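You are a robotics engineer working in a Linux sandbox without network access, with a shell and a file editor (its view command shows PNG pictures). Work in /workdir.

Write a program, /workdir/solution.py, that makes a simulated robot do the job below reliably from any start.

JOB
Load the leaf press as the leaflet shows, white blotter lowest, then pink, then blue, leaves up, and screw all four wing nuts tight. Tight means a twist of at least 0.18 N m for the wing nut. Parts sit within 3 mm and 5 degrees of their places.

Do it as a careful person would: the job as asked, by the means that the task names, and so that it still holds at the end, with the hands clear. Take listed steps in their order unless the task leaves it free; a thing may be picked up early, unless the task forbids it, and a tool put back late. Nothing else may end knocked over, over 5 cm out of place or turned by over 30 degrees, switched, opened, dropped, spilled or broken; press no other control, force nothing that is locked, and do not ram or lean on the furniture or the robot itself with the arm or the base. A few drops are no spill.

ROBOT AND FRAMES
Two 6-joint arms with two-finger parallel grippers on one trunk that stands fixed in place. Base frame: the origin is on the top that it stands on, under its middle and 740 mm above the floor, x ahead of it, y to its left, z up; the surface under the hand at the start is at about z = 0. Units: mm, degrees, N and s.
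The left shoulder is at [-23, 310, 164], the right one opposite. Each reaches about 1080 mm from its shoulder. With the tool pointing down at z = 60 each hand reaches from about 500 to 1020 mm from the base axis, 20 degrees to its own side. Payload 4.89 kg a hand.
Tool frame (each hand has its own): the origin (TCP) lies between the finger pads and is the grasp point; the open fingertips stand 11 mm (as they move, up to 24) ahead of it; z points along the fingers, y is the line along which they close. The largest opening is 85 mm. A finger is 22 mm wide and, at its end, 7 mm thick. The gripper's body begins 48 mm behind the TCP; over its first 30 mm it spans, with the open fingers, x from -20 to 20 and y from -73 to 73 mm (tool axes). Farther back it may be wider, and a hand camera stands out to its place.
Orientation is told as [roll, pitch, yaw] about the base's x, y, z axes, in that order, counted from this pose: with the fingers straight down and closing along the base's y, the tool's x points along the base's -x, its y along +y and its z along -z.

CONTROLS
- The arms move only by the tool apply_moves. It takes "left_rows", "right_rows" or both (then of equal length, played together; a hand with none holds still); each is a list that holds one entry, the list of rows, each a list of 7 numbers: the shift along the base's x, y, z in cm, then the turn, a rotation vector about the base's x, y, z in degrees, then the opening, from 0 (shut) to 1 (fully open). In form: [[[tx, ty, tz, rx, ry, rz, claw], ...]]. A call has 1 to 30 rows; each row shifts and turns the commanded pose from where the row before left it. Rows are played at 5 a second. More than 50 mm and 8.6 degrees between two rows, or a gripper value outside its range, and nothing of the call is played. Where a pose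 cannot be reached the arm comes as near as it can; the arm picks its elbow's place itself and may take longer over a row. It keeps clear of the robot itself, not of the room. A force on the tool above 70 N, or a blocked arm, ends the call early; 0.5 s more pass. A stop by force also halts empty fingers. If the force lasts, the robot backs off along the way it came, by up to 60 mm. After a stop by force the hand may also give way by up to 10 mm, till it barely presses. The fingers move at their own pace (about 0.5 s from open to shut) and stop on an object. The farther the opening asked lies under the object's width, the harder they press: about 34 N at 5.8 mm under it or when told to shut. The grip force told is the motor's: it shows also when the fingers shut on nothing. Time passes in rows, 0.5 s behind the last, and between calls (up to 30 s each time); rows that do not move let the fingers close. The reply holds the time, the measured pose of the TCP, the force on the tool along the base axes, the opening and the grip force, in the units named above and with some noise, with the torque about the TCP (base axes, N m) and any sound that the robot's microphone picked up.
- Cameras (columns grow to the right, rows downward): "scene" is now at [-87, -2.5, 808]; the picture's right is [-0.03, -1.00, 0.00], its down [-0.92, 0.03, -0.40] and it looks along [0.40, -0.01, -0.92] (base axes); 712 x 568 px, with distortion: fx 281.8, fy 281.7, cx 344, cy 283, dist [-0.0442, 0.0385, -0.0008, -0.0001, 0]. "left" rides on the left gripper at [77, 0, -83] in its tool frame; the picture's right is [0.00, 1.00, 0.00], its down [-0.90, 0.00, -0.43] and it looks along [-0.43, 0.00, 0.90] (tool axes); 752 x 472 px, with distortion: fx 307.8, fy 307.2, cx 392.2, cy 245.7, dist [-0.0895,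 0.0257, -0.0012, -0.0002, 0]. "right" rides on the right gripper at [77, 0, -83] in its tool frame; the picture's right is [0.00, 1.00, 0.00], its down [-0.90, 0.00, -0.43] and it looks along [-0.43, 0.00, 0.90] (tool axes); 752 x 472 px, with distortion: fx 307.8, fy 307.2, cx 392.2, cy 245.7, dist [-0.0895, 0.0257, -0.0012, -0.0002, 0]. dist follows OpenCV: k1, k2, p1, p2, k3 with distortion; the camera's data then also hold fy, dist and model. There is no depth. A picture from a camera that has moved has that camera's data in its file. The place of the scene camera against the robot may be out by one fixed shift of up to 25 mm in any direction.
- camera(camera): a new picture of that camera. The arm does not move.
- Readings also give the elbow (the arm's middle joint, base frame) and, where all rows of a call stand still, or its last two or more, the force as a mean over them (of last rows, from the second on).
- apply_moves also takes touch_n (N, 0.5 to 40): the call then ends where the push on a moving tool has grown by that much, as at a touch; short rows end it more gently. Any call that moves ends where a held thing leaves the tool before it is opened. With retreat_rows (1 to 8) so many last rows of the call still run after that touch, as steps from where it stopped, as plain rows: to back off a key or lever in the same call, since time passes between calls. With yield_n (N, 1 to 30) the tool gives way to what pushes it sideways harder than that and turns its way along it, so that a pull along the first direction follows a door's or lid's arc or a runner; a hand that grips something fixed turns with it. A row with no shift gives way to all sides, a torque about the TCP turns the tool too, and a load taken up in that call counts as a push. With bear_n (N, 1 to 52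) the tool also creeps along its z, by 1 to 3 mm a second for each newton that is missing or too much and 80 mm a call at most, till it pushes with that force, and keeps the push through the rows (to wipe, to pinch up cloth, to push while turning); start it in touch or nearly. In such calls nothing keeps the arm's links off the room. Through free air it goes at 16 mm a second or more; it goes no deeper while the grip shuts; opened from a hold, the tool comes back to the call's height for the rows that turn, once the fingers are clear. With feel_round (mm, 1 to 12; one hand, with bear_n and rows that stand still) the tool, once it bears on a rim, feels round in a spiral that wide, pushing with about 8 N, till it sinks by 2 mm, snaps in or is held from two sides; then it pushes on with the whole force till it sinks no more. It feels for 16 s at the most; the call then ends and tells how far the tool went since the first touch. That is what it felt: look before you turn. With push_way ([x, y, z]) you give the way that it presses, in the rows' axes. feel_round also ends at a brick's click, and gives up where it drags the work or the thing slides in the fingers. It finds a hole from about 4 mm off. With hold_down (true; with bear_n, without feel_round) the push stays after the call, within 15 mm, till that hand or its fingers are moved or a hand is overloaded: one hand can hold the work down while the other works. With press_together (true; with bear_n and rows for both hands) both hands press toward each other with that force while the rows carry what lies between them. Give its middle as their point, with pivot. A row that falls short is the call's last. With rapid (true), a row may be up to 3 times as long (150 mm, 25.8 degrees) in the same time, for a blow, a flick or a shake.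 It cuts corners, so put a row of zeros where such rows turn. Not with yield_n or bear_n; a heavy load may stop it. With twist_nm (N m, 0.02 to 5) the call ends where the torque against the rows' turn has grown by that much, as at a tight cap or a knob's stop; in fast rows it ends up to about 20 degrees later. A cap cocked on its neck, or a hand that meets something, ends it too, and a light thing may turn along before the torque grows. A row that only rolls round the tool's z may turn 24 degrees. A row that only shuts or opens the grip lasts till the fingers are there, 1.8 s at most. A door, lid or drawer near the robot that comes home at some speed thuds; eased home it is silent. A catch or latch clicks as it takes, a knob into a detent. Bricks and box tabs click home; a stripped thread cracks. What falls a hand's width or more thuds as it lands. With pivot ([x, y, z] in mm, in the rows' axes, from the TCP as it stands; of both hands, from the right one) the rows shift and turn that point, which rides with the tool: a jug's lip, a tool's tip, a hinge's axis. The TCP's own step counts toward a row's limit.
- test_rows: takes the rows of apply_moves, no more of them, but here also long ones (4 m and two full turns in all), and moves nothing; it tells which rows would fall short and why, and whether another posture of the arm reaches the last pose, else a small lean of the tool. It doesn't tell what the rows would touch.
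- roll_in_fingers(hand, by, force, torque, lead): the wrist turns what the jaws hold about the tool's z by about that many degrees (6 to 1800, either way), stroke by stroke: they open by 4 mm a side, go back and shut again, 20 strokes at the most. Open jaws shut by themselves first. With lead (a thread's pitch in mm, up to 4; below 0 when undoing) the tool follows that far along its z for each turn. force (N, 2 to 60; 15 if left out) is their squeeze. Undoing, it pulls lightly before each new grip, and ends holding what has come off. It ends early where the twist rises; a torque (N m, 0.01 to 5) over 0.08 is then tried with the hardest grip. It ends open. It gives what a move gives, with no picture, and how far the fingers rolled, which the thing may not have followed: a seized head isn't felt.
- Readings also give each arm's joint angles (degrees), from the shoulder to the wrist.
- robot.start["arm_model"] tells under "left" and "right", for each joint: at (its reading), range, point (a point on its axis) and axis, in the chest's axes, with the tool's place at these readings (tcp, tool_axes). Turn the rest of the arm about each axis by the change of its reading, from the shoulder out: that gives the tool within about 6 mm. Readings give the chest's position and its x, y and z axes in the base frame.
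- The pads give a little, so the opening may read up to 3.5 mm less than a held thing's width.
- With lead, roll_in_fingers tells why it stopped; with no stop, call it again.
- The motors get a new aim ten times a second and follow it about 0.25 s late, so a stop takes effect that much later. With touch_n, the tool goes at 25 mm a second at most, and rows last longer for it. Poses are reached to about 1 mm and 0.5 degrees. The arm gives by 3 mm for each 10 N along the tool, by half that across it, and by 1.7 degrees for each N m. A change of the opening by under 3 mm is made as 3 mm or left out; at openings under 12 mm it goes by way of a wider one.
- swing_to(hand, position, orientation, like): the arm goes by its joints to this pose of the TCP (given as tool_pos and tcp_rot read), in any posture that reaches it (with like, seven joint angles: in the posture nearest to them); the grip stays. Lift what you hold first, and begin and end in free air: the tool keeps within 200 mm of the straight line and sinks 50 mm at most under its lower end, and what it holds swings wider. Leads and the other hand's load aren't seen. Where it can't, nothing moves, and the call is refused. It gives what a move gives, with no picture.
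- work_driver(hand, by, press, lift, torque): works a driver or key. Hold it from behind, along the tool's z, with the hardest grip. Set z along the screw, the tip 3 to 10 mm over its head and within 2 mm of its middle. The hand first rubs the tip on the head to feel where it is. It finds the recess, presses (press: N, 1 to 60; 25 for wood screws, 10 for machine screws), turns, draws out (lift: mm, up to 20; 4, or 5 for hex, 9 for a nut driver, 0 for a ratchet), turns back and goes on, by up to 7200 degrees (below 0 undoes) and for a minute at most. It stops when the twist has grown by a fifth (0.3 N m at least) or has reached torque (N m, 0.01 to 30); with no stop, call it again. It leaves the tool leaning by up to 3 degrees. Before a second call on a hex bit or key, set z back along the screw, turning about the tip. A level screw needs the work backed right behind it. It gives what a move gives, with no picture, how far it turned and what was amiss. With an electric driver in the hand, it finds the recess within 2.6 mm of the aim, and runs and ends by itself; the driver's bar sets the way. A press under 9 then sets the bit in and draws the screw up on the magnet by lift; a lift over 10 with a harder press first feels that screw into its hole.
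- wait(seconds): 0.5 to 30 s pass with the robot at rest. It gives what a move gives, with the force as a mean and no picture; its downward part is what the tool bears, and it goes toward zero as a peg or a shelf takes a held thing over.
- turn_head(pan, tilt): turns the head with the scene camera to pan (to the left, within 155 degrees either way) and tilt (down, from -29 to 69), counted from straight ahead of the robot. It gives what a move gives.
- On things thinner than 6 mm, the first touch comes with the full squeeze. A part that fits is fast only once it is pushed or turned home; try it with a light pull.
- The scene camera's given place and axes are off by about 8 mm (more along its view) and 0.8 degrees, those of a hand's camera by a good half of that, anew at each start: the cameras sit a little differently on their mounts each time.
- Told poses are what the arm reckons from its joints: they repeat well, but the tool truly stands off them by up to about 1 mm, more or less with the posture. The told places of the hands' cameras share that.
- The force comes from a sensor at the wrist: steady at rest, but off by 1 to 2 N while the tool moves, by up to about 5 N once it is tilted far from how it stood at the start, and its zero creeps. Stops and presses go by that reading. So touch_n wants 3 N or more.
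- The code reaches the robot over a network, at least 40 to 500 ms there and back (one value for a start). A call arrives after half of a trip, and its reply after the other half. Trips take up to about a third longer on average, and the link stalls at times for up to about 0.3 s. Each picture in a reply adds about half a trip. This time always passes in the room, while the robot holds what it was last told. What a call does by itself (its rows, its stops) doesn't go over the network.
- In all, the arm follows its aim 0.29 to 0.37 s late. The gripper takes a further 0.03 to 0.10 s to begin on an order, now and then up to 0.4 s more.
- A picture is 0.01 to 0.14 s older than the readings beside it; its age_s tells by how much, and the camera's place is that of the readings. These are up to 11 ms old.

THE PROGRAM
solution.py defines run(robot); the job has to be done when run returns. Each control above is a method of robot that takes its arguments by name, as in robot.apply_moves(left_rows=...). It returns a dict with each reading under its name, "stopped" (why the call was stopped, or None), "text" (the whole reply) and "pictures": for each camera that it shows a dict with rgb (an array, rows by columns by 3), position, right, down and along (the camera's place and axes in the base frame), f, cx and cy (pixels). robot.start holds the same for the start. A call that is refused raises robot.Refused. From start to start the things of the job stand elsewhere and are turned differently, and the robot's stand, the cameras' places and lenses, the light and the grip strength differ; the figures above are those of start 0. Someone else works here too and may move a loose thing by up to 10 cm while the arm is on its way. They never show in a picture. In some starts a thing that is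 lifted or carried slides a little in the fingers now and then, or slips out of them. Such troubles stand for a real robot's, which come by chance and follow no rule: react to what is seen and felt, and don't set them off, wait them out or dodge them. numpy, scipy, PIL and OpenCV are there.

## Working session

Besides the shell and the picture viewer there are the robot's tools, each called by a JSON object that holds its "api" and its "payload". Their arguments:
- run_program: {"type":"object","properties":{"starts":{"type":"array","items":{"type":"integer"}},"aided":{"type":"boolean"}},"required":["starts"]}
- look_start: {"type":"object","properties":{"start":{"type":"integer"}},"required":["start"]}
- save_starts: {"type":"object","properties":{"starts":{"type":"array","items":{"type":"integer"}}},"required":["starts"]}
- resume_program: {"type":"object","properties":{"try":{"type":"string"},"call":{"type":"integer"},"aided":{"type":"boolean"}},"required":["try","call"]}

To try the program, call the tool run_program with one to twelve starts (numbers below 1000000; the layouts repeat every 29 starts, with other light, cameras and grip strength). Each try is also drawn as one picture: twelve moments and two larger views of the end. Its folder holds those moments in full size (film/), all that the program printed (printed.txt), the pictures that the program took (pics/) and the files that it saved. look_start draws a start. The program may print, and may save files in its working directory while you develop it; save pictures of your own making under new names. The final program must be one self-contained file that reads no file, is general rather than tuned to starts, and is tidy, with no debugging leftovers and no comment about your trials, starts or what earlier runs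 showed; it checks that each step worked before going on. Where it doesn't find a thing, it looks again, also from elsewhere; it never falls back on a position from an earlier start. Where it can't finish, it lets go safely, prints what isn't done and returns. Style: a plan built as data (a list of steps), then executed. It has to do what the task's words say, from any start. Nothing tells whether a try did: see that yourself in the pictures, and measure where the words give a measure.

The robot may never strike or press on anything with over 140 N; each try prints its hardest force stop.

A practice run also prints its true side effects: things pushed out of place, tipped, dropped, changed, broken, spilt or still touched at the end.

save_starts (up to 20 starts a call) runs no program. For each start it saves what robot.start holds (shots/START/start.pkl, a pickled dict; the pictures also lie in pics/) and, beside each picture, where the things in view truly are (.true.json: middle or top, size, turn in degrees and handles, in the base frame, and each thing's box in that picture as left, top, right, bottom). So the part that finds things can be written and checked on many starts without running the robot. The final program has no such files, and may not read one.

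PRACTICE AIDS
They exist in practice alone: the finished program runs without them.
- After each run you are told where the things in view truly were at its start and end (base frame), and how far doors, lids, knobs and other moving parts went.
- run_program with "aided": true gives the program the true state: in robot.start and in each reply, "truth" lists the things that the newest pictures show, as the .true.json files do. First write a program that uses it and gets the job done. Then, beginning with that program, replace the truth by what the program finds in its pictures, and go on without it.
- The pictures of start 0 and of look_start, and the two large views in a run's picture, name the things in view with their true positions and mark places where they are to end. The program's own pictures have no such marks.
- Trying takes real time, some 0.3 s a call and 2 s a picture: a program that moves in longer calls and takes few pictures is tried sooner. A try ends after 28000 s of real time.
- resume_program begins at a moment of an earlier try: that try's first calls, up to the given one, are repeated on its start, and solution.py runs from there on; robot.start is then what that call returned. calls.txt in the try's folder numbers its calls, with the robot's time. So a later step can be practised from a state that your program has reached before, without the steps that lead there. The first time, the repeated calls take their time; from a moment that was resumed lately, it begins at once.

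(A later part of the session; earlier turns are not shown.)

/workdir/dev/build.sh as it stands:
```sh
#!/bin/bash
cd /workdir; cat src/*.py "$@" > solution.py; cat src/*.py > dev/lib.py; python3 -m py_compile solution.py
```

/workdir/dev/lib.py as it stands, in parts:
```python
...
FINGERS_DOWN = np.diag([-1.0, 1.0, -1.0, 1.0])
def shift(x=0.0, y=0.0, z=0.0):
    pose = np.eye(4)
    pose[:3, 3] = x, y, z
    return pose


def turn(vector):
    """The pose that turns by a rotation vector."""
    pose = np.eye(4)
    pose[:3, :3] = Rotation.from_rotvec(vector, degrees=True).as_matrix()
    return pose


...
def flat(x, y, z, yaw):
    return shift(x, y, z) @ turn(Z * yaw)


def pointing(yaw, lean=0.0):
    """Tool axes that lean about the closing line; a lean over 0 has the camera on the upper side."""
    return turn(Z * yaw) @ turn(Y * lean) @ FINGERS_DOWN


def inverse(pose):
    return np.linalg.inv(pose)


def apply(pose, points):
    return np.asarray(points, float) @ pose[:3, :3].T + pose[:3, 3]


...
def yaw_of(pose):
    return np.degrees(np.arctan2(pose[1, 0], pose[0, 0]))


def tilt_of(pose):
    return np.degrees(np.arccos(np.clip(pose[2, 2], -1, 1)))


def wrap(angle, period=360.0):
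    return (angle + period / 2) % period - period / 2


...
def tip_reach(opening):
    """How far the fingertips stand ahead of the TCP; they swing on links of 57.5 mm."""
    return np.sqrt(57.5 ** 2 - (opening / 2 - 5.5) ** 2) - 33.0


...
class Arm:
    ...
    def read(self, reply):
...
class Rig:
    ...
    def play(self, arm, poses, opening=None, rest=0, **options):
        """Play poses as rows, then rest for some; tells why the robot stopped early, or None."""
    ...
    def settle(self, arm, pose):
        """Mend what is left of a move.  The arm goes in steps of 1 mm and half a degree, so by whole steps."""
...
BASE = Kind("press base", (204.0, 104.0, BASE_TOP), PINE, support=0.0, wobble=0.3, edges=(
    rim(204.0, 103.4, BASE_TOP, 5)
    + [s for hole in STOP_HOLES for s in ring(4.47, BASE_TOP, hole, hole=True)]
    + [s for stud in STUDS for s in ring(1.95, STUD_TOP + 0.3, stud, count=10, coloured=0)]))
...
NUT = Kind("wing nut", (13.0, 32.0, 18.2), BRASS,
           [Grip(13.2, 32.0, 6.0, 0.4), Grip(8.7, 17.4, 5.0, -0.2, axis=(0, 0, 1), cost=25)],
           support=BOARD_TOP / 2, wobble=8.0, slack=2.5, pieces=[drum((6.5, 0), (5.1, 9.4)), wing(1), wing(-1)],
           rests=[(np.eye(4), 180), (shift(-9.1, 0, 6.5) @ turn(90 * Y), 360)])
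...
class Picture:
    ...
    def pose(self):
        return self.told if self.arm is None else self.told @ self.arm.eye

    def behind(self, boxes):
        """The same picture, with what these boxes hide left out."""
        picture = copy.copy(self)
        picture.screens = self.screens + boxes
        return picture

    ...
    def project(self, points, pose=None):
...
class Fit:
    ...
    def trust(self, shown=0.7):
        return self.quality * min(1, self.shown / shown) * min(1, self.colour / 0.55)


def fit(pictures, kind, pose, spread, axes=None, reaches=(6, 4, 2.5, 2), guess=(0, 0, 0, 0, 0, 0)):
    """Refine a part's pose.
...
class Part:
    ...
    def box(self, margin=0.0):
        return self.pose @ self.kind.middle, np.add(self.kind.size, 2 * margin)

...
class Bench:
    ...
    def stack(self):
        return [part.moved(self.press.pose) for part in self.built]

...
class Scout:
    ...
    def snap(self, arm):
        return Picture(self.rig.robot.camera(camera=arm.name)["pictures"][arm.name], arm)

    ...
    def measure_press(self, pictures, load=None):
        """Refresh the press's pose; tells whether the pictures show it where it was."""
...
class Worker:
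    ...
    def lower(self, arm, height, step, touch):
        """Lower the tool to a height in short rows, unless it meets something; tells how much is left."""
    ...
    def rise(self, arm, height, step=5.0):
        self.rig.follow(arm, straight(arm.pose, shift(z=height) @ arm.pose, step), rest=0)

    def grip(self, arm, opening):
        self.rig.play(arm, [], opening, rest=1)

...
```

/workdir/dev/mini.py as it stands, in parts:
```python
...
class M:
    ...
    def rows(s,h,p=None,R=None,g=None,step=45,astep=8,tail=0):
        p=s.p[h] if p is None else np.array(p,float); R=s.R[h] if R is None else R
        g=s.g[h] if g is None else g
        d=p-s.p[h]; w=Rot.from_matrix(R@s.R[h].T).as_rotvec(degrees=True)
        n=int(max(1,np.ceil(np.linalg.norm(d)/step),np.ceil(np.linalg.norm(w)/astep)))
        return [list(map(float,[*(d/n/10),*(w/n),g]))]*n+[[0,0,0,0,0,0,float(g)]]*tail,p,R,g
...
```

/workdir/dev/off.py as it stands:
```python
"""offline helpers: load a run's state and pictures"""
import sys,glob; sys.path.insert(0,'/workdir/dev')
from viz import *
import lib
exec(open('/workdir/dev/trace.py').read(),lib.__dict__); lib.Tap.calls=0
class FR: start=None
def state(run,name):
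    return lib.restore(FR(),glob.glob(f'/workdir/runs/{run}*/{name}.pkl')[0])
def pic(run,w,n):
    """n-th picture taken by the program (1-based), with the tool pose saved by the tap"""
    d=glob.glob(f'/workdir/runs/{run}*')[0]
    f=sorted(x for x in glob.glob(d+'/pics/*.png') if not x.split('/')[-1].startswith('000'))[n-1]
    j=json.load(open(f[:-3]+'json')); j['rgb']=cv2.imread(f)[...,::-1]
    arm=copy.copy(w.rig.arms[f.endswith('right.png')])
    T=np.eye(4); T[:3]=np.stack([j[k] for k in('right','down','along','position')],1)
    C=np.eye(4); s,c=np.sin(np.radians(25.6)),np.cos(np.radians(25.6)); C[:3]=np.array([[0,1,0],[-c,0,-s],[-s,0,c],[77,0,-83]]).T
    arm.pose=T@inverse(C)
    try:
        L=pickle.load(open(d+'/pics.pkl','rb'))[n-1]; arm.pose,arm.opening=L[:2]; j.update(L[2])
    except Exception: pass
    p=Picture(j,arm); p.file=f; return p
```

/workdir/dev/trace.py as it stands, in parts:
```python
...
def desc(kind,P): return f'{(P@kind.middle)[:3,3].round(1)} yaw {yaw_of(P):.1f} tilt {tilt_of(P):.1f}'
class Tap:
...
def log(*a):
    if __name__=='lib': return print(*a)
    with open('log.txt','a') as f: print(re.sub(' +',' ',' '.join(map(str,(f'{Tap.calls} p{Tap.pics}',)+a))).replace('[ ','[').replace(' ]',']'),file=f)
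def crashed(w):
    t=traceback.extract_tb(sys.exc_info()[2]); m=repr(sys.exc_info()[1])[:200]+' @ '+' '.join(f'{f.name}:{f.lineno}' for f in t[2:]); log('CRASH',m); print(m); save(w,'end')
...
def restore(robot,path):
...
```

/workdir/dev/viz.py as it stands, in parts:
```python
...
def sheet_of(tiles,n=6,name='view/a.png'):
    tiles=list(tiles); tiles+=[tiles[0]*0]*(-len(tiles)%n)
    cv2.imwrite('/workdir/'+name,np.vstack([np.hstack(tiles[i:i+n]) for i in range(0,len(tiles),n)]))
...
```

```bash
cd /workdir; cut -c1-330 runs/030_start3/log.txt | head -70
```

```text
452 p0 joints [2. -24.3 148.7 126.8 94. 58.3]
453 p1 press [345. 242.7 6.3] yaw 86.9 tilt 0.0 q 0.82 s 0.38 c 0.87
453 p1 start nut [49.3 33.2 63.7] yaw -0 tilt 2 q 0.84 s 1.00
457 p1 joints [-1.6 -25.2 147.3 122.2 90.3 144.7]
460 p1 stroke 0 grip 2.9 23.6 [-1. -0.3 0.8] tip 74.1 73.5 [-4.8 -0.2 14.8] [-4.6 0. 15.] done 180 t 0.010 0.010 [] [0.2 0.1]
460 p1 clock: 1147.9
left_tool_pos: [314.9, 294.5, 97.2]
left_tcp_rot: [0.4, 0.4, -33.5]
left_wrist_force: [-4.6, 0.0, 15.0]
left_wrist_torque: [0.05, 0.12, 0.01]
left_grip_width: 2.9
left_grip_force: 24.2
left_joint angles: [-1.4, -24.9, 0.0, 147.3, 122.4, 90.6, -34.9]
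left_elbow: [-117.8, 409.0, 550.1]
right_tool_pos: [122.8, -837.4, 299.1]
right_tcp_rot: [0.2, 0.0, -69.3]
right_wrist_force: [0.0, -0.9, 0.6]
right_wrist_torque: [0.11, -0.01, -0.03]
right_grip_width: 11.5
right_grip_force: 0.0
right_joint angles: [-100.1, -12.2, 0.0, 107.8, 95.5, 89.8, -30.8]
right_elbow: [83.2, -333.0, 579.0]
left 
461 p1 up -3.4 [0.2 -0.4 0.1] 180
462 p1 back [0.4 0.3 -5.6] [0.7 0.2 0.1]
464 p2 press [345.2 242.5 6.2] yaw 86.9 tilt 0.0 q 0.92 s 0.50 c 0.94
464 p2 k nut [49.2 32.9 63.4] yaw 86 tilt 1 q 0.68 s 1.00
467 p2 stroke 1 grip 2.9 24.5 [-0.5 -0.5 0.] tip 75.0 74.3 [-4.1 0.1 14.1] [-3.7 0.2 13.8] done 180 t -0.010 -0.010 [] [0.1 0.8]
468 p2 up -3.3 [0.1 -0.3 -0.3] 180
469 p2 back [0.1 0.8 -5.4] [0.3 -0.7 0.]
473 p2 stroke 2 grip 2.9 24.4 [0.7 0.7 0.3] tip 75.4 74.8 [-3.5 0.3 14.1] [-3.7 0.1 14.8] done 180 t -0.010 0.020 [] [-0.1 -0.1]
474 p2 up -3.4 [0.2 -0.6 0.] 180
475 p2 back [0.2 0.2 -5.5] [-0.1 -0.4 -0.1]
479 p2 stroke 3 grip 2.9 24.3 [-1. -1. 0.1] tip 74.6 73.8 [-0.8 0.9 11.1] [-4.7 -0.2 14.3] done 180 t -0.050 0.020 [] [0.2 -0.]
480 p2 up -2.9 [-0.1 -0.4 0.4] 180
481 p2 back [-0.3 -0.2 -5.] [0.1 -0.4 -0.1]
485 p2 stroke 4 grip 3.1 24.7 [-1.1 -0.3 0.1] tip 75.7 75.1 [-4.7 0.1 14.3] [0. -2.8 13.2] done 180 t -0.060 0.020 [] [0.7 -0.4]
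486 p2 up -3.6 [-0.1 -0.1 -0.1] 180
487 p2 back [-0.3 -0.4 -5.8] [-0.4 0.1 -0.]
490 p3 press [345.5 241.9 6.3] yaw 87.1 tilt 0.0 q 0.97 s 0.54 c 0.95
490 p3 k nut [50.1 32.4 62.] yaw -86 tilt 1 q 0.68 s 1.00
493 p3 stroke 5 grip 1.9 22.6 [-0.6 -1.1 0.2] tip 75.9 75.5 [-4.4 -0.2 15.2] [0.1 -5. 15.9] done 180 t -0.060 0.000 [] [1.3 0.4]
494 p3 up -3.8 [0. -0.2 -0.2] 180
495 p3 back [-0.7 1.6 -6.] [0.6 0.1 0.1]
499 p3 stroke 6 grip 0.0 23.2 [0.2 -0.2 0.] tip 76.9 76.1 [-3. -3.1 14.4] [-4.5 -1.3 14.4] done 180 t -0.050 0.010 [] [0.7 -0.7]
500 p3 up -3.9 [-0.1 -0.4 -0.2] 180
501 p3 back [0.7 -0.6 -6.2] [-0.4 0.1 -0.1]
505 p3 stroke 7 grip 0.0 22.9 [0. -0.3 -0.4] tip 74.3 70.6 [-0.5 1.4 11.1] [-1. -1.8 16.3] done 180 t -0.050 0.010 [] [1. 0.4]
506 p3 up -4.6 [0.1 -0.3 -0.3] 180
507 p3 back [-1. 0.2 -6.1] [0.4 0.3 -0.]
510 p3 stopped: stopped in row 2 (left hand): the held thing left the tool; the commanded pose is now the measured one 0.0 21.4
512 p3 stroke 8 grip 0.0 21.4 [0.1 -0.6 -0.3] tip 70.3 69.6 [-1.6 1.5 14.1] [-6.7 3.7 14.8] done 180 t -0.030 0.010 [] [0.4 0.7]
513 p3 up -3.1 [0. -0.7 -0.2] 180
514 p3 back [0.9 -0.2 -5.4] [0.2 0.6 0.]
518 p4 press [346. 240.9 6.3] yaw 87.1 tilt 0.0 q 0.99 s 0.47 c 0.90
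518 p4 k nut [49.4 32.5 59.8] yaw -8 tilt 1 q 0.80 s 1.00
521 p4 stroke 9 grip 31.9 29.0 [0.1 -1.6 -0.4] tip 70.1 68.0 [-4.6 -0.5 11.5] [0.3 -2.5 12.7] done 180 t 0.010 0.000 [] [1. 0.7]
522 p4 up -3.5 [0.5 -0.1 0.] 180
523 p4 back [0.1 1.1 -6.6] [-0.1 -0.7 0.]
529 p4 stopped: stopped in row 15 (left hand): the held thing left the tool; the commanded pose is now the measured one 12.5 28.6
529 p4 stroke 10 grip 31.9 28.3 [1.2 0.6 -0.2] tip 69.7 59.5 [-3.5 0.2 12.] [-0.1 -0.7 -0.2] done 162 t -0.010 -0.030 stopped in row 15 (left hand): the held thing left the tool; the comma [] [-1.7 0.3]
530 p4 up 4.0 [0.3 -0.2 0.] 162
531 p4 back [-1.1 0.6 1.9] [0.2 -0.1 -0.1]
537 p4 stroke 11 grip 12.5 29.2 [0.3 0.1 0.1] tip 59.7 58.3 [-2.7 0. 10.5] [-3.9 7.4 14.4] done 180 t -0.050 0.000 [] [-0.2 1.]
538 p4 up -3.2 [-0.1 -0.6 0.3] 180
539 p4 back [-0.1 -0. -5.3] [1. 0.2 -0.]
544 p4 stopped: stopped in row 6 (left hand): the torque grew by the amount asked; the commanded pose is now the measured one 12.5 28.8
544 p4 stroke 12 grip 12.5 28.2 [-0.7 -0.7 -0.1] tip 58.9 58.7 [-2.9 -0.5 11.9] [0.4 -0.5 1.3] done 32 t -0.060 -0.100 stopped in row 6 (left hand): the torque grew by the amount asked; the [] [1. 0.4]
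585 p4 33:50(30) 35:10(29) 37:20(31) 39:40(28) 41:40(28) 43:50(29) 45:40(28) 47:40(28) 49:20(28) 51:30(28) 53:30(30) 55:30(30) 57:20(30) 59:60(30) 61:50(30) 63:50(28) 65:50(30) 67:60(30) 69:50(28) 71:70(30) 73:60(31) 75:40(30) 77:50(28) 79:40(30) 81:30(28) 83:50(31) 85:60(30) 87:60(30) 89:70(30) 91:70(30) 93:40(30) 95:40(30) 97:
588 p4 after 0.06 [-0.4 0.4 30.1]
```

```bash
cd /workdir
cat > dev/x2.py <<'EOF'
import glob
def run(robot):
    w=restore(Tap(robot),'/workdir/runs/029_start3/s16.pkl'); rig,b=w.rig,w.bench; a=rig.arms[0]
    rig.arms[1].parking=100; a.parking=None; a.asked=27
    try:
        def snd(): return [l for l in rig.reply['text'].split('\n') if 'sound' in l.lower() or 'hear' in l]
        def tz(n=3):
            v=[]
            for _ in range(n): rig.play(a,[]); v.append(a.torque[2])
            return np.mean(v)
        def roll(d,step=22,rest=1,**k):
            n=int(np.ceil(abs(d)/step)); return rig.play(a,[a.pose@turn(Z*d*(i+1)/n) for i in range(n)],rest=rest,**k)
        def tip(): return a.pose[2,3]-tip_reach(a.opening)-b.press.pose[2,3]
        w.grip(a,43)
        yaw0=yaw_of(a.pose@FINGERS_DOWN)+90
        def done(): return (yaw0-yaw_of(a.pose@FINGERS_DOWN)+20)%360-20
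        def home():
            P=pointing(yaw0); P[:3,3]=apply(b.press.pose,(50,33,max(h[0]+9.4,68)+1.7+tip_reach(2.4))); return P
        def look(tag):
            p=w.scout.snap(a); w.scout.measure_press([p])
            g=b.press.pose@shift(50,33,h[0]); best=max((fit([p],NUT,g@turn(Z*y),(.5,.5,2,1,1,8),reaches=(8,5,3,2)) for y in range(0,180,20)),key=lambda f:f.quality)
            P=inverse(b.press.pose)@best.pose; log(tag,'nut',P[:3,3],'h %.1f'%h[0],'yaw %.0f tilt %.0f q %.2f s %.2f'%(wrap(yaw_of(best.pose)-yaw_of(a.pose),180),tilt_of(P),best.quality,best.shown))
        h=[63.2]
        roll(-90); rig.settle(a,home())
        for k in range(16):
            w.grip(a,0); g=(a.opening,a.squeeze,a.force.copy())
            s=rig.play(a,[],rest=2,bear_n=10); t1=tip(); f1=a.force.copy(); t0=a.torque[2]
            s=roll(180,15,bear_n=10,twist_nm=0.12)
            log('stroke',k,'grip',*g,'tip %.1f %.1f'%(t1,tip()),f1,a.force,'done %.0f t %.3f %.3f'%(done(),t0,a.torque[2]),(s or '')[:70],snd(),a.pose[:2,3]-home()[:2,3])
            h[0]-=1.05*done()/360
            if s:
                rig.play(a,[],rest=4,bear_n=35); out=[]; log('tip %.1f'%tip(),a.force,a.torque[2])
                for j in range(40):
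                    roll(2,2,rest=2,bear_n=35); t=a.torque[2]
                    out.append('%.0f:%.0f'%(done(),t*1000))
                    if snd(): out.append(str(snd()))
                    if abs(t)>0.6: break
                log(' '.join(out)); log(a.force,a.opening,a.squeeze,'tip %.1f'%tip())
                log('after',tz(),a.force)
            z0=a.pose[2,3]; rig.play(a,[shift(z=0.35*a.force[2])@a.pose],rest=1); f=a.force.copy(); w.grip(a,43); log('  up %.1f'%(a.pose[2,3]-z0),f)
            if s: break
            roll(-done()); rig.settle(a,home())
            if k%3==0: look('k')
        look('end'); w.rise(a,40,10); look('end')
    except Exception: crashed(w)
EOF
dev/build.sh dev/trace.py dev/x2.py
```

```text
(no output)
```

{"api": "resume_program", "payload": {"try": "029_start3", "call": 509}}

```text
start 3: the program ran to its end; ended at 1417 s after 143 calls; force stops 0; side effects: none; picture: runs/031_start3/film.png
truly, at the start (base frame, mm): leaf press base middle [346.0, 243.0, 34.0], turned 87.0 degrees; end stop middle [293.0, 476.0, 29.0], turned -86.0 degrees; end stop middle [251.0, 449.0, 29.0], turned -86.0 degrees; ivy blotter middle [411.0, 482.0, 16.0], turned 4.0 degrees; drying card middle [435.0, -154.0, 16.0], turned 0.0 degrees; fern blotter middle [400.0, 658.0, 16.0], turned 4.0 degrees; drying card middle [434.0, 22.0, 16.0], turned 0.0 degrees; willow blotter middle [405.0, 570.0, 16.0], turned 4.0 degrees; drying card middle [434.0, -66.0, 16.0], turned 0.0 degrees; pressing plate middle [261.0, 602.0, 19.0], turned -86.0 degrees; clamp batten middle [268.0, 12.0, 12.0], turned 175.0 degrees; clamp batten middle [124.0, -56.0, 6.0], turned -83.0 degrees; wide washer middle [189.0, 660.0, 15.0], turned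 -86.0 degrees; wide washer middle [192.0, 611.0, 15.0], turned -86.0 degrees; wide washer middle [196.0, 561.0, 15.0], turned -86.0 degrees; wide washer middle [199.0, 511.0, 15.0], turned -86.0 degrees
truly, at the end (base frame, mm): leaf press base middle [341.0, 239.0, 34.0], turned 81.0 degrees; end stop middle [328.0, 154.0, 25.0], turned -4.0 degrees; end stop middle [354.0, 324.0, 25.0], turned -5.0 degrees; drying card middle [340.0, 239.0, 33.0], turned 82.0 degrees; fern blotter middle [341.0, 238.0, 22.0], turned 81.0 degrees; drying card middle [340.0, 238.0, 19.0], turned 82.0 degrees; willow blotter middle [341.0, 238.0, 29.0], turned 81.0 degrees; drying card middle [341.0, 239.0, 26.0], turned 81.0 degrees; pressing plate middle [340.0, 239.0, 39.0], turned -99.0 degrees; clamp batten middle [348.0, 288.0, 50.0], turned 171.0 degrees; clamp batten middle [334.0, 190.0, 50.0], turned -9.0 degrees; wide washer middle [301.0, 195.0, 56.0], turned -123.0 degrees; wide washer middle [366.0, 184.0, 57.0], turned -1.0 degrees; wide washer middle [316.0, 293.0, 56.0], turned 115.0 degrees; wing nut middle [251.0, -117.0, 12.0], turned -97.0 degrees; wing nut middle [308.0, -121.0, 12.0], turned -12.0 degrees
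```

```bash
cd /workdir; cut -c1-420 runs/031_start3/log.txt | head -70
```

```text
459 p0 stroke 0 grip 2.9 24.2 [-0.2 -0.5 0.] tip 73.8 73.3 [-3.6 0.1 11.5] [-0.8 0.6 10.9] done 180 t -0.020 -0.020 [] [0.9 0.8]
461 p0 up 0.0 [0.2 -0.8 0.3]
463 p1 press [346. 242.6 6.3] yaw 86.4 tilt 0.0 q 0.97 s 0.53 c 0.92
463 p1 k nut [49.5 32.7 63.5] h 62.7 yaw -89 tilt 1 q 0.69 s 1.00
466 p1 stroke 1 grip 2.9 23.8 [-0.5 -0.6 0.] tip 73.8 73.4 [-3.5 -0.2 11.3] [-2.4 -0.9 8.7] done 180 t -0.040 -0.010 [] [0.1 0.3]
468 p1 up 0.0 [0.4 -1.1 0.3]
472 p1 stroke 2 grip 2.9 24.3 [-0.8 -0.2 0.6] tip 73.2 72.7 [-3.5 -0.2 11.7] [-3.8 -0.5 11.2] done 180 t -0.040 0.010 [] [0.3 0.3]
474 p1 up 0.0 [0.1 -0.7 0.1]
478 p1 stroke 3 grip 2.9 24.6 [-0.3 0. 0.] tip 72.9 72.3 [-3.7 0.3 11.7] [-1.3 1.2 10.4] done 180 t -0.040 0.000 [] [0.5 0.1]
480 p1 up 0.0 [0.3 -0.1 -0.3]
483 p2 press [346.4 242.3 6.3] yaw 86.4 tilt 0.0 q 0.97 s 0.49 c 0.91
483 p2 k nut [50.1 32.8 61.9] h 61.1 yaw -88 tilt 1 q 0.63 s 1.00
486 p2 stroke 4 grip 2.9 24.1 [-0.1 0.3 0.4] tip 72.0 71.3 [-3.6 0. 11.7] [-3.8 -0.2 11.3] done 180 t -0.010 0.030 [] [0.1 0.4]
488 p2 up 0.2 [0.1 -0.8 -0.2]
493 p2 stroke 5 grip 2.9 24.6 [-0.5 0.1 0.] tip 71.2 70.6 [-4.5 0.3 14.1] [-3.6 0.3 11.1] done 180 t -0.070 0.010 [] [-0.2 0.1]
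495 p2 up 0.1 [0.1 -0.3 0.]
500 p2 stroke 6 grip 2.9 24.6 [-0.4 0.3 0.] tip 70.5 70.1 [-3.4 0.4 11.6] [0.3 -2.5 10.2] done 180 t 0.000 0.000 [] [0.4 -0.7]
502 p2 up -0.2 [0.2 -0.7 0.6]
507 p3 press [345.4 241.9 6.3] yaw 86.9 tilt 0.0 q 1.00 s 0.47 c 0.90
507 p3 k nut [49.4 32.9 60.4] h 59.5 yaw 87 tilt 1 q 0.66 s 1.00
510 p3 stroke 7 grip 2.9 24.5 [-1.7 -1.2 0.2] tip 71.0 70.1 [-7.4 -1.7 12.3] [-2.4 -0.4 7.9] done 180 t -0.030 0.000 [] [1.2 1.2]
512 p3 up 0.0 [0.5 -0.4 -0.4]
517 p3 stroke 8 grip 2.9 24.1 [-0.6 -0.5 0.2] tip 69.8 69.3 [-3.8 -0.1 11.7] [0.9 -2.5 10.5] done 180 t 0.000 0.000 [] [0.6 -0.2]
519 p3 up -0.1 [0.3 -0.5 0.5]
524 p3 stroke 9 grip 2.9 24.2 [-0.4 -0.1 -0.3] tip 70.1 69.5 [-4. 0.6 11.1] [-0.4 0.9 8.] done 180 t -0.080 0.000 [] [0.5 -0.1]
526 p3 up -1.1 [0.2 -0.5 0.1]
529 p4 press [345.5 241.6 6.4] yaw 87.0 tilt 0.1 q 0.99 s 0.48 c 0.92
529 p4 k nut [49.5 33. 58.7] h 58.0 yaw 86 tilt 1 q 0.79 s 1.00
532 p4 stroke 10 grip 2.9 24.5 [0.3 0. 0.2] tip 70.2 69.6 [-3.3 -0.1 11.7] [-2.3 -3.4 10.9] done 180 t -0.030 0.000 [] [0.5 0.4]
534 p4 up 0.1 [-0.3 -0.5 0.2]
539 p4 stroke 11 grip 2.9 24.5 [-0.5 0.5 0.] tip 69.5 68.9 [-3.8 0.1 11.3] [-3.8 -0.3 11.5] done 180 t 0.010 0.050 [] [0.2 0.1]
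541 p4 up 0.0 [0.3 -0.9 0.2]
545 p4 stopped: stopped in row 4 (left hand): the torque grew by the amount asked; the commanded pose is now the measured one 3.1 24.3
545 p4 stroke 12 grip 2.9 24.5 [-0.2 -0.4 -0.1] tip 69.3 69.2 [-3.1 -0.1 9.1] [-0.5 -0.6 0.5] done 33 t -0.010 -0.140 stopped in row 4 (left hand): the torque grew by the amount asked; the [] [0.2 -0.2]
546 p4 tip 67.2 [-9.7 0.1 35.2] -0.04
586 p4 33:100 35:130 37:50 39:80 41:100 43:140 45:190 47:140 49:130 51:170 53:-20 55:-60 57:160 59:200 61:220 63:230 65:200 67:210 69:170 71:210 72:190 75:260 76:230 78:230 81:260 83:280 85:260 87:260 89:280 91:270 93:270 95:290 97:280 99:280 101:300 103:290 105:310 107:320 109:330 110:310
586 p4 [-1.1 0.2 35.5] 5.3 26.4 tip 66.0
589 p4 after 0.20000000000000004 [-0.6 0.3 35.1]
591 p4 up -0.1 [0. -1. 3.]
592 p5 press [345.1 241.3 6.4] yaw 87.3 tilt 0.0 q 0.29 s 0.51 c 0.54
592 p5 end nut [49.4 32.8 58.2] h 56.8 yaw 73 tilt 0 q 0.58 s 1.00
594 p6 press [344.6 241.4 6.2] yaw 87.8 tilt 0.0 q 0.43 s 0.56 c 0.53
594 p6 end nut [49.6 32.8 57.8] h 56.8 yaw 51 tilt 1 q 0.63 s 1.00
```

```bash
cd /workdir; python3 - <<'EOF'
s=open('dev/x2.py').read()
a=s.index("            if s:\n"); b=s.index("            z0=a.pose")
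s=s[:a]+s[b:]
s=s.replace("log('stroke',k,","k>9 and log('stroke',k,").replace("; log('  up %.1f'%(a.pose[2,3]-z0),f)","").replace("if k%3==0: look('k')","if k%5==0: look('k')")
s=s.replace("        look('end'); w.rise(a,40,10); look('end')","""        def press():
            p=w.scout.snap(a); boxes=[q.box(1.5) for q in b.stack()]; P=b.press.pose; F=shift(*apply(P,(50,33,0)))
            r=max((fit([p.behind([((F@turn(-Z*y)@inverse(F))@m,sz) for m,sz in boxes])],BASE,F@turn(-Z*y)@inverse(F)@P,(3,3,.7,.1,.1,2)) for y in range(0,60,3)),key=lambda r:r.trust(.3))
            b.press.pose=flat(*r.pose[:3,3],yaw_of(r.pose)); log('PRESS',desc(BASE,r.pose),'%.2f'%r.trust(.3))
        press()
        for push,twist,up in ((15,.2,3),(15,.3,3),(15,.3,3),(20,.4,3),(45,.55,3),(50,.8,3)):
            P=a.pose.copy(); P[:3,3]=apply(b.press.pose,(50,33,68+up+tip_reach(2.4))); rig.settle(a,P)
            w.grip(a,0); g=(a.opening,a.squeeze); rig.play(a,[],rest=3,bear_n=push); d0=done(); t0=a.torque[2]; t1=tip(); f=a.force.copy()
            s=roll(60,3,bear_n=push,twist_nm=twist)
            log(push,twist,'grip',*g,'tip %.1f %.1f'%(t1,tip()),f,a.force,'from %.0f to %.0f'%(d0,done()),t0,a.torque[2],'%.2f'%tz(),a.opening,(s or '')[:60],snd())
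            rig.play(a,[shift(z=0.35*a.force[2])@a.pose@turn(-Z*2)],rest=1); w.grip(a,43); w.rise(a,3); press(); look('n')
            if done()>150: roll(-180)
""")
open('dev/x2.py','w').write(s)
EOF
dev/build.sh dev/trace.py dev/x2.py
```

```text
(no output)
```

{"api": "resume_program", "payload": {"try": "029_start3", "call": 509}}

```text
start 3: the program ran to its end; ended at 1482 s after 180 calls; force stops 0; side effects: none; picture: runs/032_start3/film.png
truly, at the start (base frame, mm): leaf press base middle [346.0, 243.0, 34.0], turned 87.0 degrees; end stop middle [293.0, 476.0, 29.0], turned -86.0 degrees; end stop middle [251.0, 449.0, 29.0], turned -86.0 degrees; ivy blotter middle [411.0, 482.0, 16.0], turned 4.0 degrees; drying card middle [435.0, -154.0, 16.0], turned 0.0 degrees; fern blotter middle [400.0, 658.0, 16.0], turned 4.0 degrees; drying card middle [434.0, 22.0, 16.0], turned 0.0 degrees; willow blotter middle [405.0, 570.0, 16.0], turned 4.0 degrees; drying card middle [434.0, -66.0, 16.0], turned 0.0 degrees; pressing plate middle [261.0, 602.0, 19.0], turned -86.0 degrees; clamp batten middle [268.0, 12.0, 12.0], turned 175.0 degrees; clamp batten middle [124.0, -56.0, 6.0], turned -83.0 degrees; wide washer middle [189.0, 660.0, 15.0], turned -86.0 degrees; wide washer middle [192.0, 611.0, 15.0], turned -86.0 degrees; wide washer middle [196.0, 561.0, 15.0], turned -86.0 degrees; wide washer middle [199.0, 511.0, 15.0], turned -86.0 degrees
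truly, at the end (base frame, mm): leaf press base middle [345.0, 242.0, 34.0], turned 86.0 degrees; end stop middle [338.0, 156.0, 25.0], turned 2.0 degrees; end stop middle [351.0, 328.0, 25.0], turned -1.0 degrees; ivy blotter middle [345.0, 242.0, 16.0], turned 86.0 degrees; drying card middle [344.0, 242.0, 33.0], turned 86.0 degrees; fern blotter middle [345.0, 241.0, 23.0], turned 86.0 degrees; drying card middle [344.0, 242.0, 19.0], turned 86.0 degrees; willow blotter middle [345.0, 241.0, 29.0], turned 86.0 degrees; drying card middle [345.0, 242.0, 26.0], turned 86.0 degrees; pressing plate middle [344.0, 242.0, 39.0], turned -95.0 degrees; clamp batten middle [348.0, 291.0, 50.0], turned 175.0 degrees; clamp batten middle [341.0, 192.0, 50.0], turned -4.0 degrees; wide washer middle [308.0, 194.0, 56.0], turned -117.0 degrees; wide washer middle [373.0, 190.0, 57.0], turned 2.0 degrees; wide washer middle [315.0, 294.0, 56.0], turned 121.0 degrees; wing nut middle [251.0, -117.0, 12.0], turned -97.0 degrees
```

```bash
cd /workdir; grep -v " press \[\|stopped:" runs/032_start3/log.txt | cut -c1-320 | head -70
```

```text
464 p1 k nut [49.8 32.8 62.6] h 62.7 yaw 46 tilt 0 q 0.59 s 1.00
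504 p2 k nut [49.4 33. 60.3] h 60.1 yaw 86 tilt 1 q 0.73 s 1.00
538 p2 stroke 10 grip 2.9 24.2 [0.4 0.9 0.2] tip 69.5 68.9 [-3.5 0.5 11.8] [-3.4 3.7 8.9] done 180 t -0.040 0.030 [] [-0.9 0.]
544 p3 k nut [49.7 33. 58.2] h 57.4 yaw 88 tilt 1 q 0.66 s 1.00
547 p3 stroke 11 grip 2.9 24.4 [-1. -1. 0.4] tip 69.8 69.2 [-3.7 -0.3 11.5] [-0.2 -3.5 10.2] done 180 t -0.010 0.020 [] [1.1 0.5]
555 p3 stroke 12 grip 2.9 24.8 [0. 0.5 -0.2] tip 70.1 70.0 [-3.8 0.5 11.] [0.1 -0.3 0.3] done 34 t 0.010 -0.140 stopped in row 3 (left hand): the torque grew by the amount asked; the [] [-0.8 0.1]
558 p4 PRESS [345.6 241.3 6.2] yaw 87.0 tilt 0.1 0.96
565 p4 15 0.2 grip 2.9 23.8 tip 70.7 70.7 [-5.1 0.1 14.5] [-0.8 -0.6 0.8] from 33 to 43 -0.04 -0.08 -0.04 2.9 stopped in row 4 (left hand): the torque grew by the amount []
569 p5 PRESS [345.4 241. 6.1] yaw 87.0 tilt 0.0 0.88
570 p6 n nut [49.7 32.7 58.] h 56.8 yaw 89 tilt 1 q 0.82 s 1.00
577 p6 15 0.3 grip 2.9 24.0 tip 71.5 71.4 [-5.4 0.1 14.4] [-0.7 -0.3 1.] from 41 to 73 -0.06 -0.14 -0.08 3.1 stopped in row 12 (left hand): the torque grew by the amount []
581 p7 PRESS [345.4 241. 6.4] yaw 86.9 tilt 0.1 0.95
582 p8 n nut [49.7 32.7 57.1] h 56.8 yaw 88 tilt 1 q 0.66 s 1.00
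589 p8 15 0.3 grip 3.1 23.9 tip 71.4 71.3 [-4.6 0.2 14.7] [0. -0.7 1.] from 71 to 81 -0.05 -0.05 0.00 3.1 stopped in row 5 (left hand): the torque grew by the amount []
593 p9 PRESS [345.5 241.1 6.6] yaw 87.0 tilt 0.1 0.95
594 p10 n nut [49.5 32.8 57.6] h 56.8 yaw 88 tilt 1 q 0.63 s 1.00
601 p10 20 0.4 grip 3.1 24.2 tip 68.2 66.9 [-6.2 -0.4 17.5] [-0.2 -0.5 1.5] from 79 to 102 -0.06 -0.32 -0.12 3.1 stopped in row 10 (left hand): the torque grew by the amount []
605 p11 PRESS [346. 241.4 6.5] yaw 87.6 tilt 0.0 0.96
606 p12 n nut [49.9 33.3 57.9] h 56.8 yaw 86 tilt 1 q 0.61 s 1.00
613 p12 45 0.55 grip 3.1 24.6 tip 67.0 66.6 [-9.9 2.1 39.4] [-1.2 -0.8 3.7] from 99 to 139 -0.05 0.24 0.24 3.6 stopped in row 16 (left hand): the torque grew by the amount []
617 p13 PRESS [346.4 241.4 6.3] yaw 87.6 tilt 0.1 0.89
618 p14 n nut [50.2 33.3 58.1] h 56.8 yaw 87 tilt 1 q 0.62 s 1.00
625 p14 50 0.8 grip 2.9 24.4 tip 66.8 65.3 [-8.9 -0.9 45.5] [-6.7 -1.9 50.1] from 137 to 196 0.03 0.46 0.29 6.0 []
629 p15 PRESS [343.7 241.6 6.5] yaw 85.7 tilt 0.1 0.84
630 p16 n nut [50.3 33.2 58.] h 56.8 yaw -84 tilt 1 q 0.59 s 1.00
```

```bash
cd /workdir
grep -h " placed" runs/029_start*/log.txt | cut -c1-120; cat dev/viz.py | head -60
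```

```text
79 p27 placed [85.3 0.1 23.7] yaw 0.0 tilt 0.3 q 1.00 s 1.00 c 0.91
109 p34 placed [-86.1 0.1 23.3] yaw 60.0 tilt 0.4 q 1.00 s 1.00 c 0.88
134 p41 placed [-0.3 -0.1 16.3] yaw -180.0 tilt 0.2 q 1.00 s 1.00 c 0.77
160 p48 placed [-0.7 0.5 19.4] yaw -179.9 tilt 0.5 q 0.73 s 1.00 c 0.92
184 p55 placed [-0.3 0.6 22.9] yaw 179.8 tilt 0.4 q 1.00 s 1.00 c 0.94
210 p62 placed [0.1 0.6 26.4] yaw 179.8 tilt 0.5 q 0.87 s 1.00 c 0.92
235 p69 placed [0. 0.5 29.8] yaw 179.8 tilt 0.5 q 0.98 s 1.00 c 0.66
260 p76 placed [0. -0.8 32.9] yaw 0.2 tilt 0.2 q 0.93 s 1.00 c 0.99
287 p83 placed [-0.1 -0.1 38.2] yaw 0.1 tilt 0.3 q 0.95 s 1.00 c 0.84
89 p27 placed [85. 0.2 22.5] yaw 0.0 tilt 0.3 q 1.00 s 1.00 c 0.89
120 p34 placed [-85.8 -0.5 22.7] yaw 0.1 tilt 0.3 q 1.00 s 1.00 c 0.95
144 p41 placed [-0. -0.2 16.2] yaw 0.1 tilt 0.2 q 1.00 s 1.00 c 0.75
168 p48 placed [-0.4 0.6 19.5] yaw 0.4 tilt 0.3 q 0.82 s 1.00 c 0.95
192 p55 placed [-0.9 -0.1 23.1] yaw -0.1 tilt 0.5 q 0.98 s 1.00 c 0.97
217 p62 placed [0.2 -0.4 26.3] yaw -0.1 tilt 0.2 q 0.82 s 1.00 c 0.93
243 p69 placed [-0.7 -0.1 30.] yaw -0.1 tilt 0.2 q 1.00 s 1.00 c 0.59
269 p76 placed [-0. 0.4 33.2] yaw 0.2 tilt 0.3 q 0.85 s 1.00 c 0.95
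297 p83 placed [0.8 0.4 38.2] yaw -0.2 tilt 0.2 q 0.93 s 1.00 c 0.70
320 p89 placed [50. 0.1 51.4] yaw -90.4 tilt 2.6 q 0.77 s 1.00 c 0.89
349 p97 placed [-50. 0.7 49.9] yaw 89.9 tilt 2.0 q 0.81 s 1.00 c 0.87
373 p103 placed [48.7 33.7 57.3] yaw 120.0 tilt 1.0 q 0.84 s 1.00 c 1.00
397 p109 placed [-51. -33.5 58.8] yaw -0.0 tilt 0.5 q 0.90 s 1.00 c 1.00
419 p115 placed [49.3 -33.3 57.4] yaw -0.0 tilt 0.3 q 0.93 s 1.00 c 1.00
450 p123 placed [-49.9 33.8 56.9] yaw -120.0 tilt 0.2 q 0.90 s 1.00 c 0.99
import sys,pickle,time,json; sys.path.insert(0,'/workdir/dev')
from lib import *
np.set_printoptions(suppress=True,precision=2,linewidth=170)
def tile(pic,kind,f,out=300,pad=10,text=''):
    uv=pic.project(apply(f.pose,kind.points())); c=(uv.min(0)+uv.max(0))/2; h=(uv.max(0)-uv.min(0)).max()/2+pad; s=out/2/h
    M=np.float32([[s,0,out/2-s*c[0]],[0,s,out/2-s*c[1]]]); im=cv2.warpAffine(np.uint8(255*(pic.rgb[...,::-1]/255)**.7),M,(out,out),flags=cv2.INTER_CUBIC)
    P,_,_=expected_edges(pic,kind,f.pose)
    for q in pic.project(apply(f.pose,P)): cv2.circle(im,tuple(np.int32((q-c)*s*4+out*2)),4,(0,0,255),-1,shift=2)
    for sg in f.sightings:
        if sg.picture is pic:
            for q in sg.pixels: cv2.circle(im,tuple(np.int32((q-c)*s*4+out*2)),3,(0,255,0),-1,shift=2)
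    cv2.putText(im,f'{text} q{f.quality:.2f} s{f.shown:.2f} c{f.colour:.2f}',(2,12),0,.42,(0,255,255),1)
    return im
def sheet_of(tiles,n=6,name='view/a.png'):
    tiles=list(tiles); tiles+=[tiles[0]*0]*(-len(tiles)%n)
    cv2.imwrite('/workdir/'+name,np.vstack([np.hstack(tiles[i:i+n]) for i in range(0,len(tiles),n)]))
def desc(kind,P): return f'{(P@kind.middle)[:3,3].round(1)} yaw {yaw_of(P):.1f} tilt {tilt_of(P):.1f}'
def survey_pics(s):
    f,truth=pickle.load(open('/workdir/dev/truth.pkl','rb'))[s]
    D=pickle.load(open('/workdir/'+f,'rb')); st=pickle.load(open(f'/workdir/shots/{s}/start.pkl','rb'))
    A={n:Arm(n,st) for n in('left','right')}; P=[]
    for tag,h,rd,p,_ in D:
        if h=='scene': continue
        p=dict(p); p['rgb']=cv2.imdecode(p['rgb'],1); A[h].read(rd); P.append(Picture(p,A[h]))
    return P,A,truth,st
```

```bash
cd /workdir; export OMP_NUM_THREADS=1; sed -n '262,290p' runs/029_start3/log.txt | cut -c1-150; cat > /tmp/t.py <<'EOF'
from off import *
w=state('029_start3','s16'); T=[]
for n in (128,129,130,136,137):
    p=pic('029_start3',w,n)
    c=p.project(apply(p.tool,[0,0,22])); s=4; M=np.float32([[s,0,200-s*c[0]],[0,s,170-s*c[1]]])
    T.append(cv2.warpAffine(np.uint8(255*(p.rgb[...,::-1]/255)**.7),M,(400,400),flags=cv2.INTER_CUBIC))
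sheet_of(T,3)
EOF
PYTHONPATH=dev python3 /tmp/t.py
```

```text
479 p129 held [-1.2 -0.4 0.1 -0.1 0.9 0.3] 0.69 [-1. -0.4 -0.3 -0.1 1.5 0.3] 0.69
481 p130 held [0. 0.1 0.1 -0.1 -0.4 0.2] 0.74 [-0.6 0.1 0.9 -0.1 -1.1 0.4] 0.80
481 p130 press [345.9 243.1 5.9] yaw 86.6 tilt 0.0 q 0.90 s 0.45 c 0.90
482 p130 lined [-0.2 0. 0.3] [-0. -0.1 -0.2]
484 p130 touch [-0.1 -0.1 3.] [-0.7 -0.5 -0.6]
484 p130 sunk 4.5 drop 0.0
487 p131 press [345.6 243.1 6.2] yaw 86.6 tilt 0.0 q 0.94 s 0.46 c 0.91
487 p131 held [-0. 0.2 0.2 0. 0.7 -0.] 0.72 [-0.7 0.2 1.1 -0. -0. -0.1] 0.74
489 p132 held [-0.5 0.2 0. -0.1 -0.5 0.] 0.70 [-0.5 0.2 0.1 -0.1 -1. 0.1] 0.74
489 p132 press [345.6 243.1 6.1] yaw 86.6 tilt 0.0 q 0.90 s 0.47 c 0.84
490 p132 lined [0. 0.2 -0.5] [-0.2 0.1 -0.1]
492 p132 touch [0.4 -0.4 3.2] [-0.5 -0.5 0.4]
492 p132 sunk 4.7 drop 0.0
495 p133 press [346. 242.8 6.1] yaw 86.6 tilt 0.0 q 0.95 s 0.46 c 0.88
495 p133 held [-0.4 -0.3 0.1 -0. -0.1 0.3] 0.70 [-0.7 -0.2 0.5 -0. -0.6 0.2] 0.69
497 p134 held [0.3 0.2 0.2 0.1 -0.5 -0.1] 0.79 [-0.7 0.2 1.4 0.1 -1.7 -0.1] 0.86
497 p134 press [345.9 242.8 6.1] yaw 86.6 tilt 0.0 q 0.95 s 0.46 c 0.85
498 p134 lined [0.4 -0.2 0.6] [0. 0.1 0.2]
500 p134 touch [0.6 0. 3.8] [0. -0.3 0.3]
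500 p134 sunk 5.3 drop 0.0
503 p135 press [345.7 242.9 5.9] yaw 86.6 tilt 0.0 q 0.96 s 0.46 c 0.88
503 p135 held [-0.3 0.2 0.1 0.1 0.3 -0.3] 0.72 [-0.7 0.2 0.7 0.1 -0.3 -0.3] 0.74
505 p136 held [0.6 0.1 0.2 0. 0.3 -0.1] 0.77 [-0.7 0.1 1.8 0. -1. -0.2] 0.78
505 p136 press [345.8 242.9 6.1] yaw 86.6 tilt 0.1 q 0.90 s 0.46 c 0.87
505 p136 lined [-0.3 -0.4 -0.2] [-0.1 0. -0.]
508 p137 held [0.9 -0.1 0.1 -0.1 -0.9 0.2] 0.77 [-0.2 -0.1 1.4 -0.1 -2.3 0.2] 0.74
509 p137 touch [-0.1 0.4 3.3] [0.1 0.2 0.8]
509 p137 sunk 0.3 drop 0.0
509 p137 nut bottom [48.9 34.3 63.3]Traceback (most recent call last):
  File "/tmp/t.py", line 1, in <module>
    from off import *
  File "/workdir/dev/off.py", line 3, in <module>
    from viz import *
  File "/workdir/dev/viz.py", line 2, in <module>
    from lib import *
  File "/workdir/dev/lib.py", line 12, in <module>
    import cv2
ModuleNotFoundError: No module named 'cv2'
```

View /workdir/view/a.png

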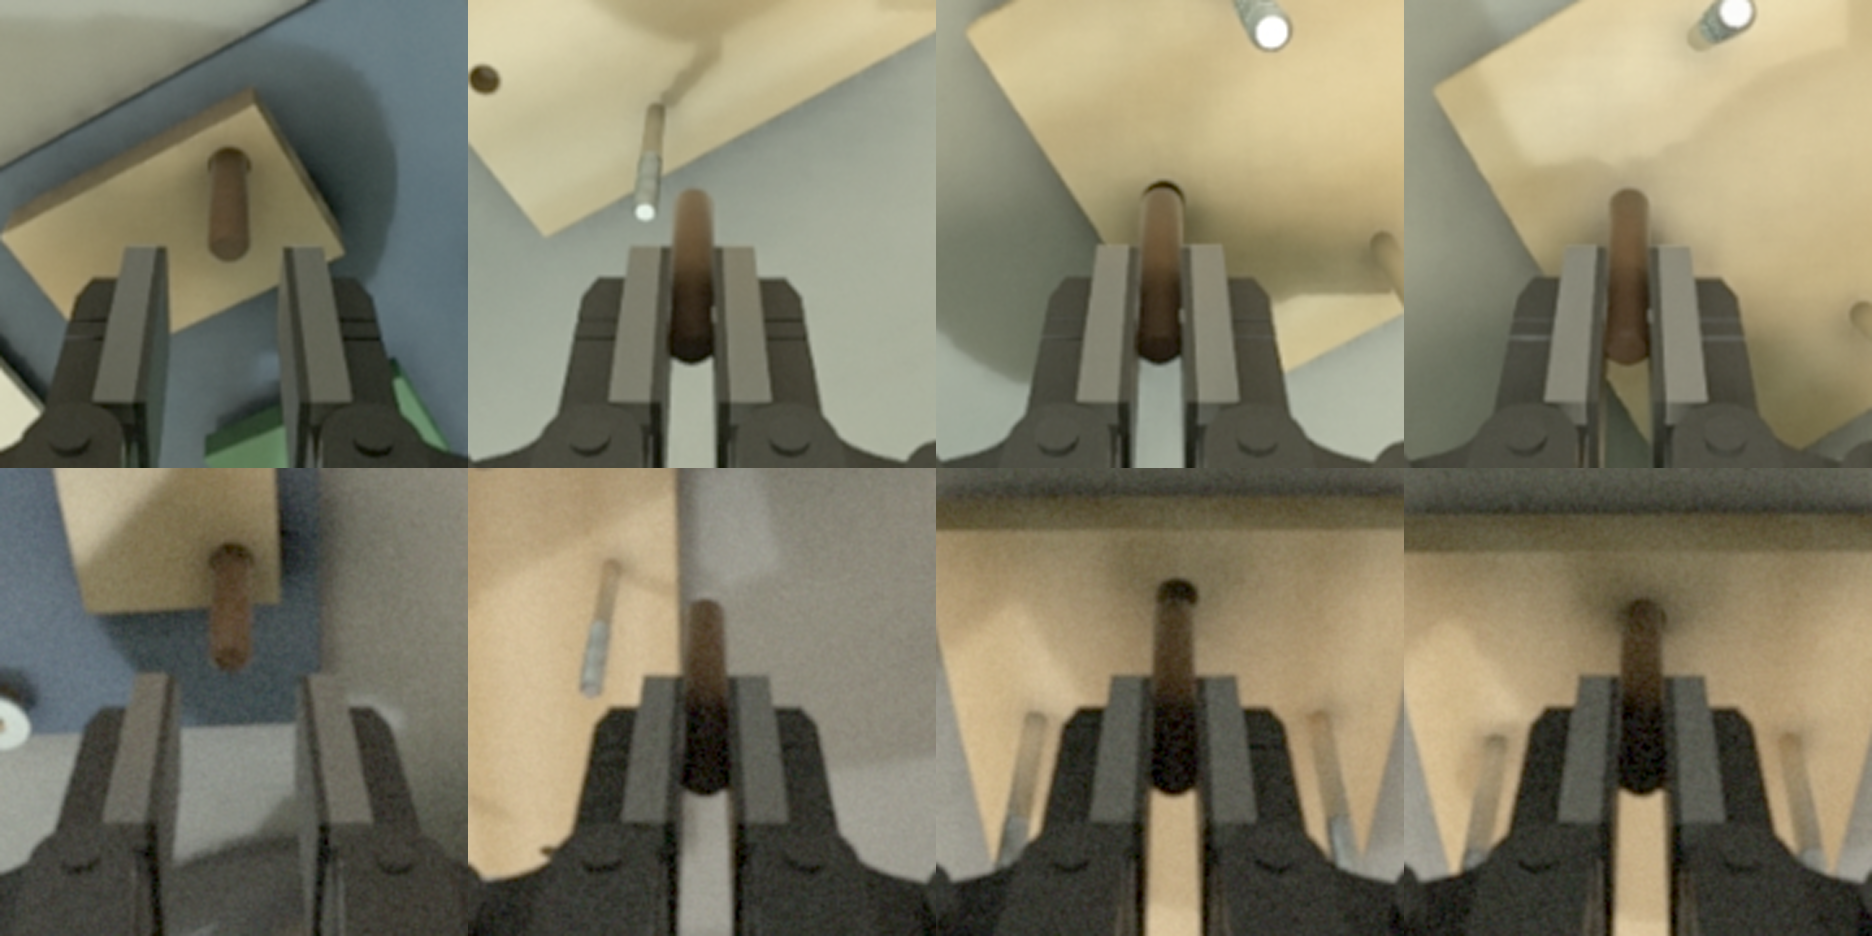

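```bash
cd /workdir; export OMP_NUM_THREADS=1; cat > dev/py <<'EOF'
#!/bin/bash
cd /workdir; OMP_NUM_THREADS=1 PYTHONPATH=/workdir/dev:$PYTHONPATH exec python3 "$@"
EOF
chmod +x dev/py; dev/py /tmp/t.py
```

```text
(no output)
```

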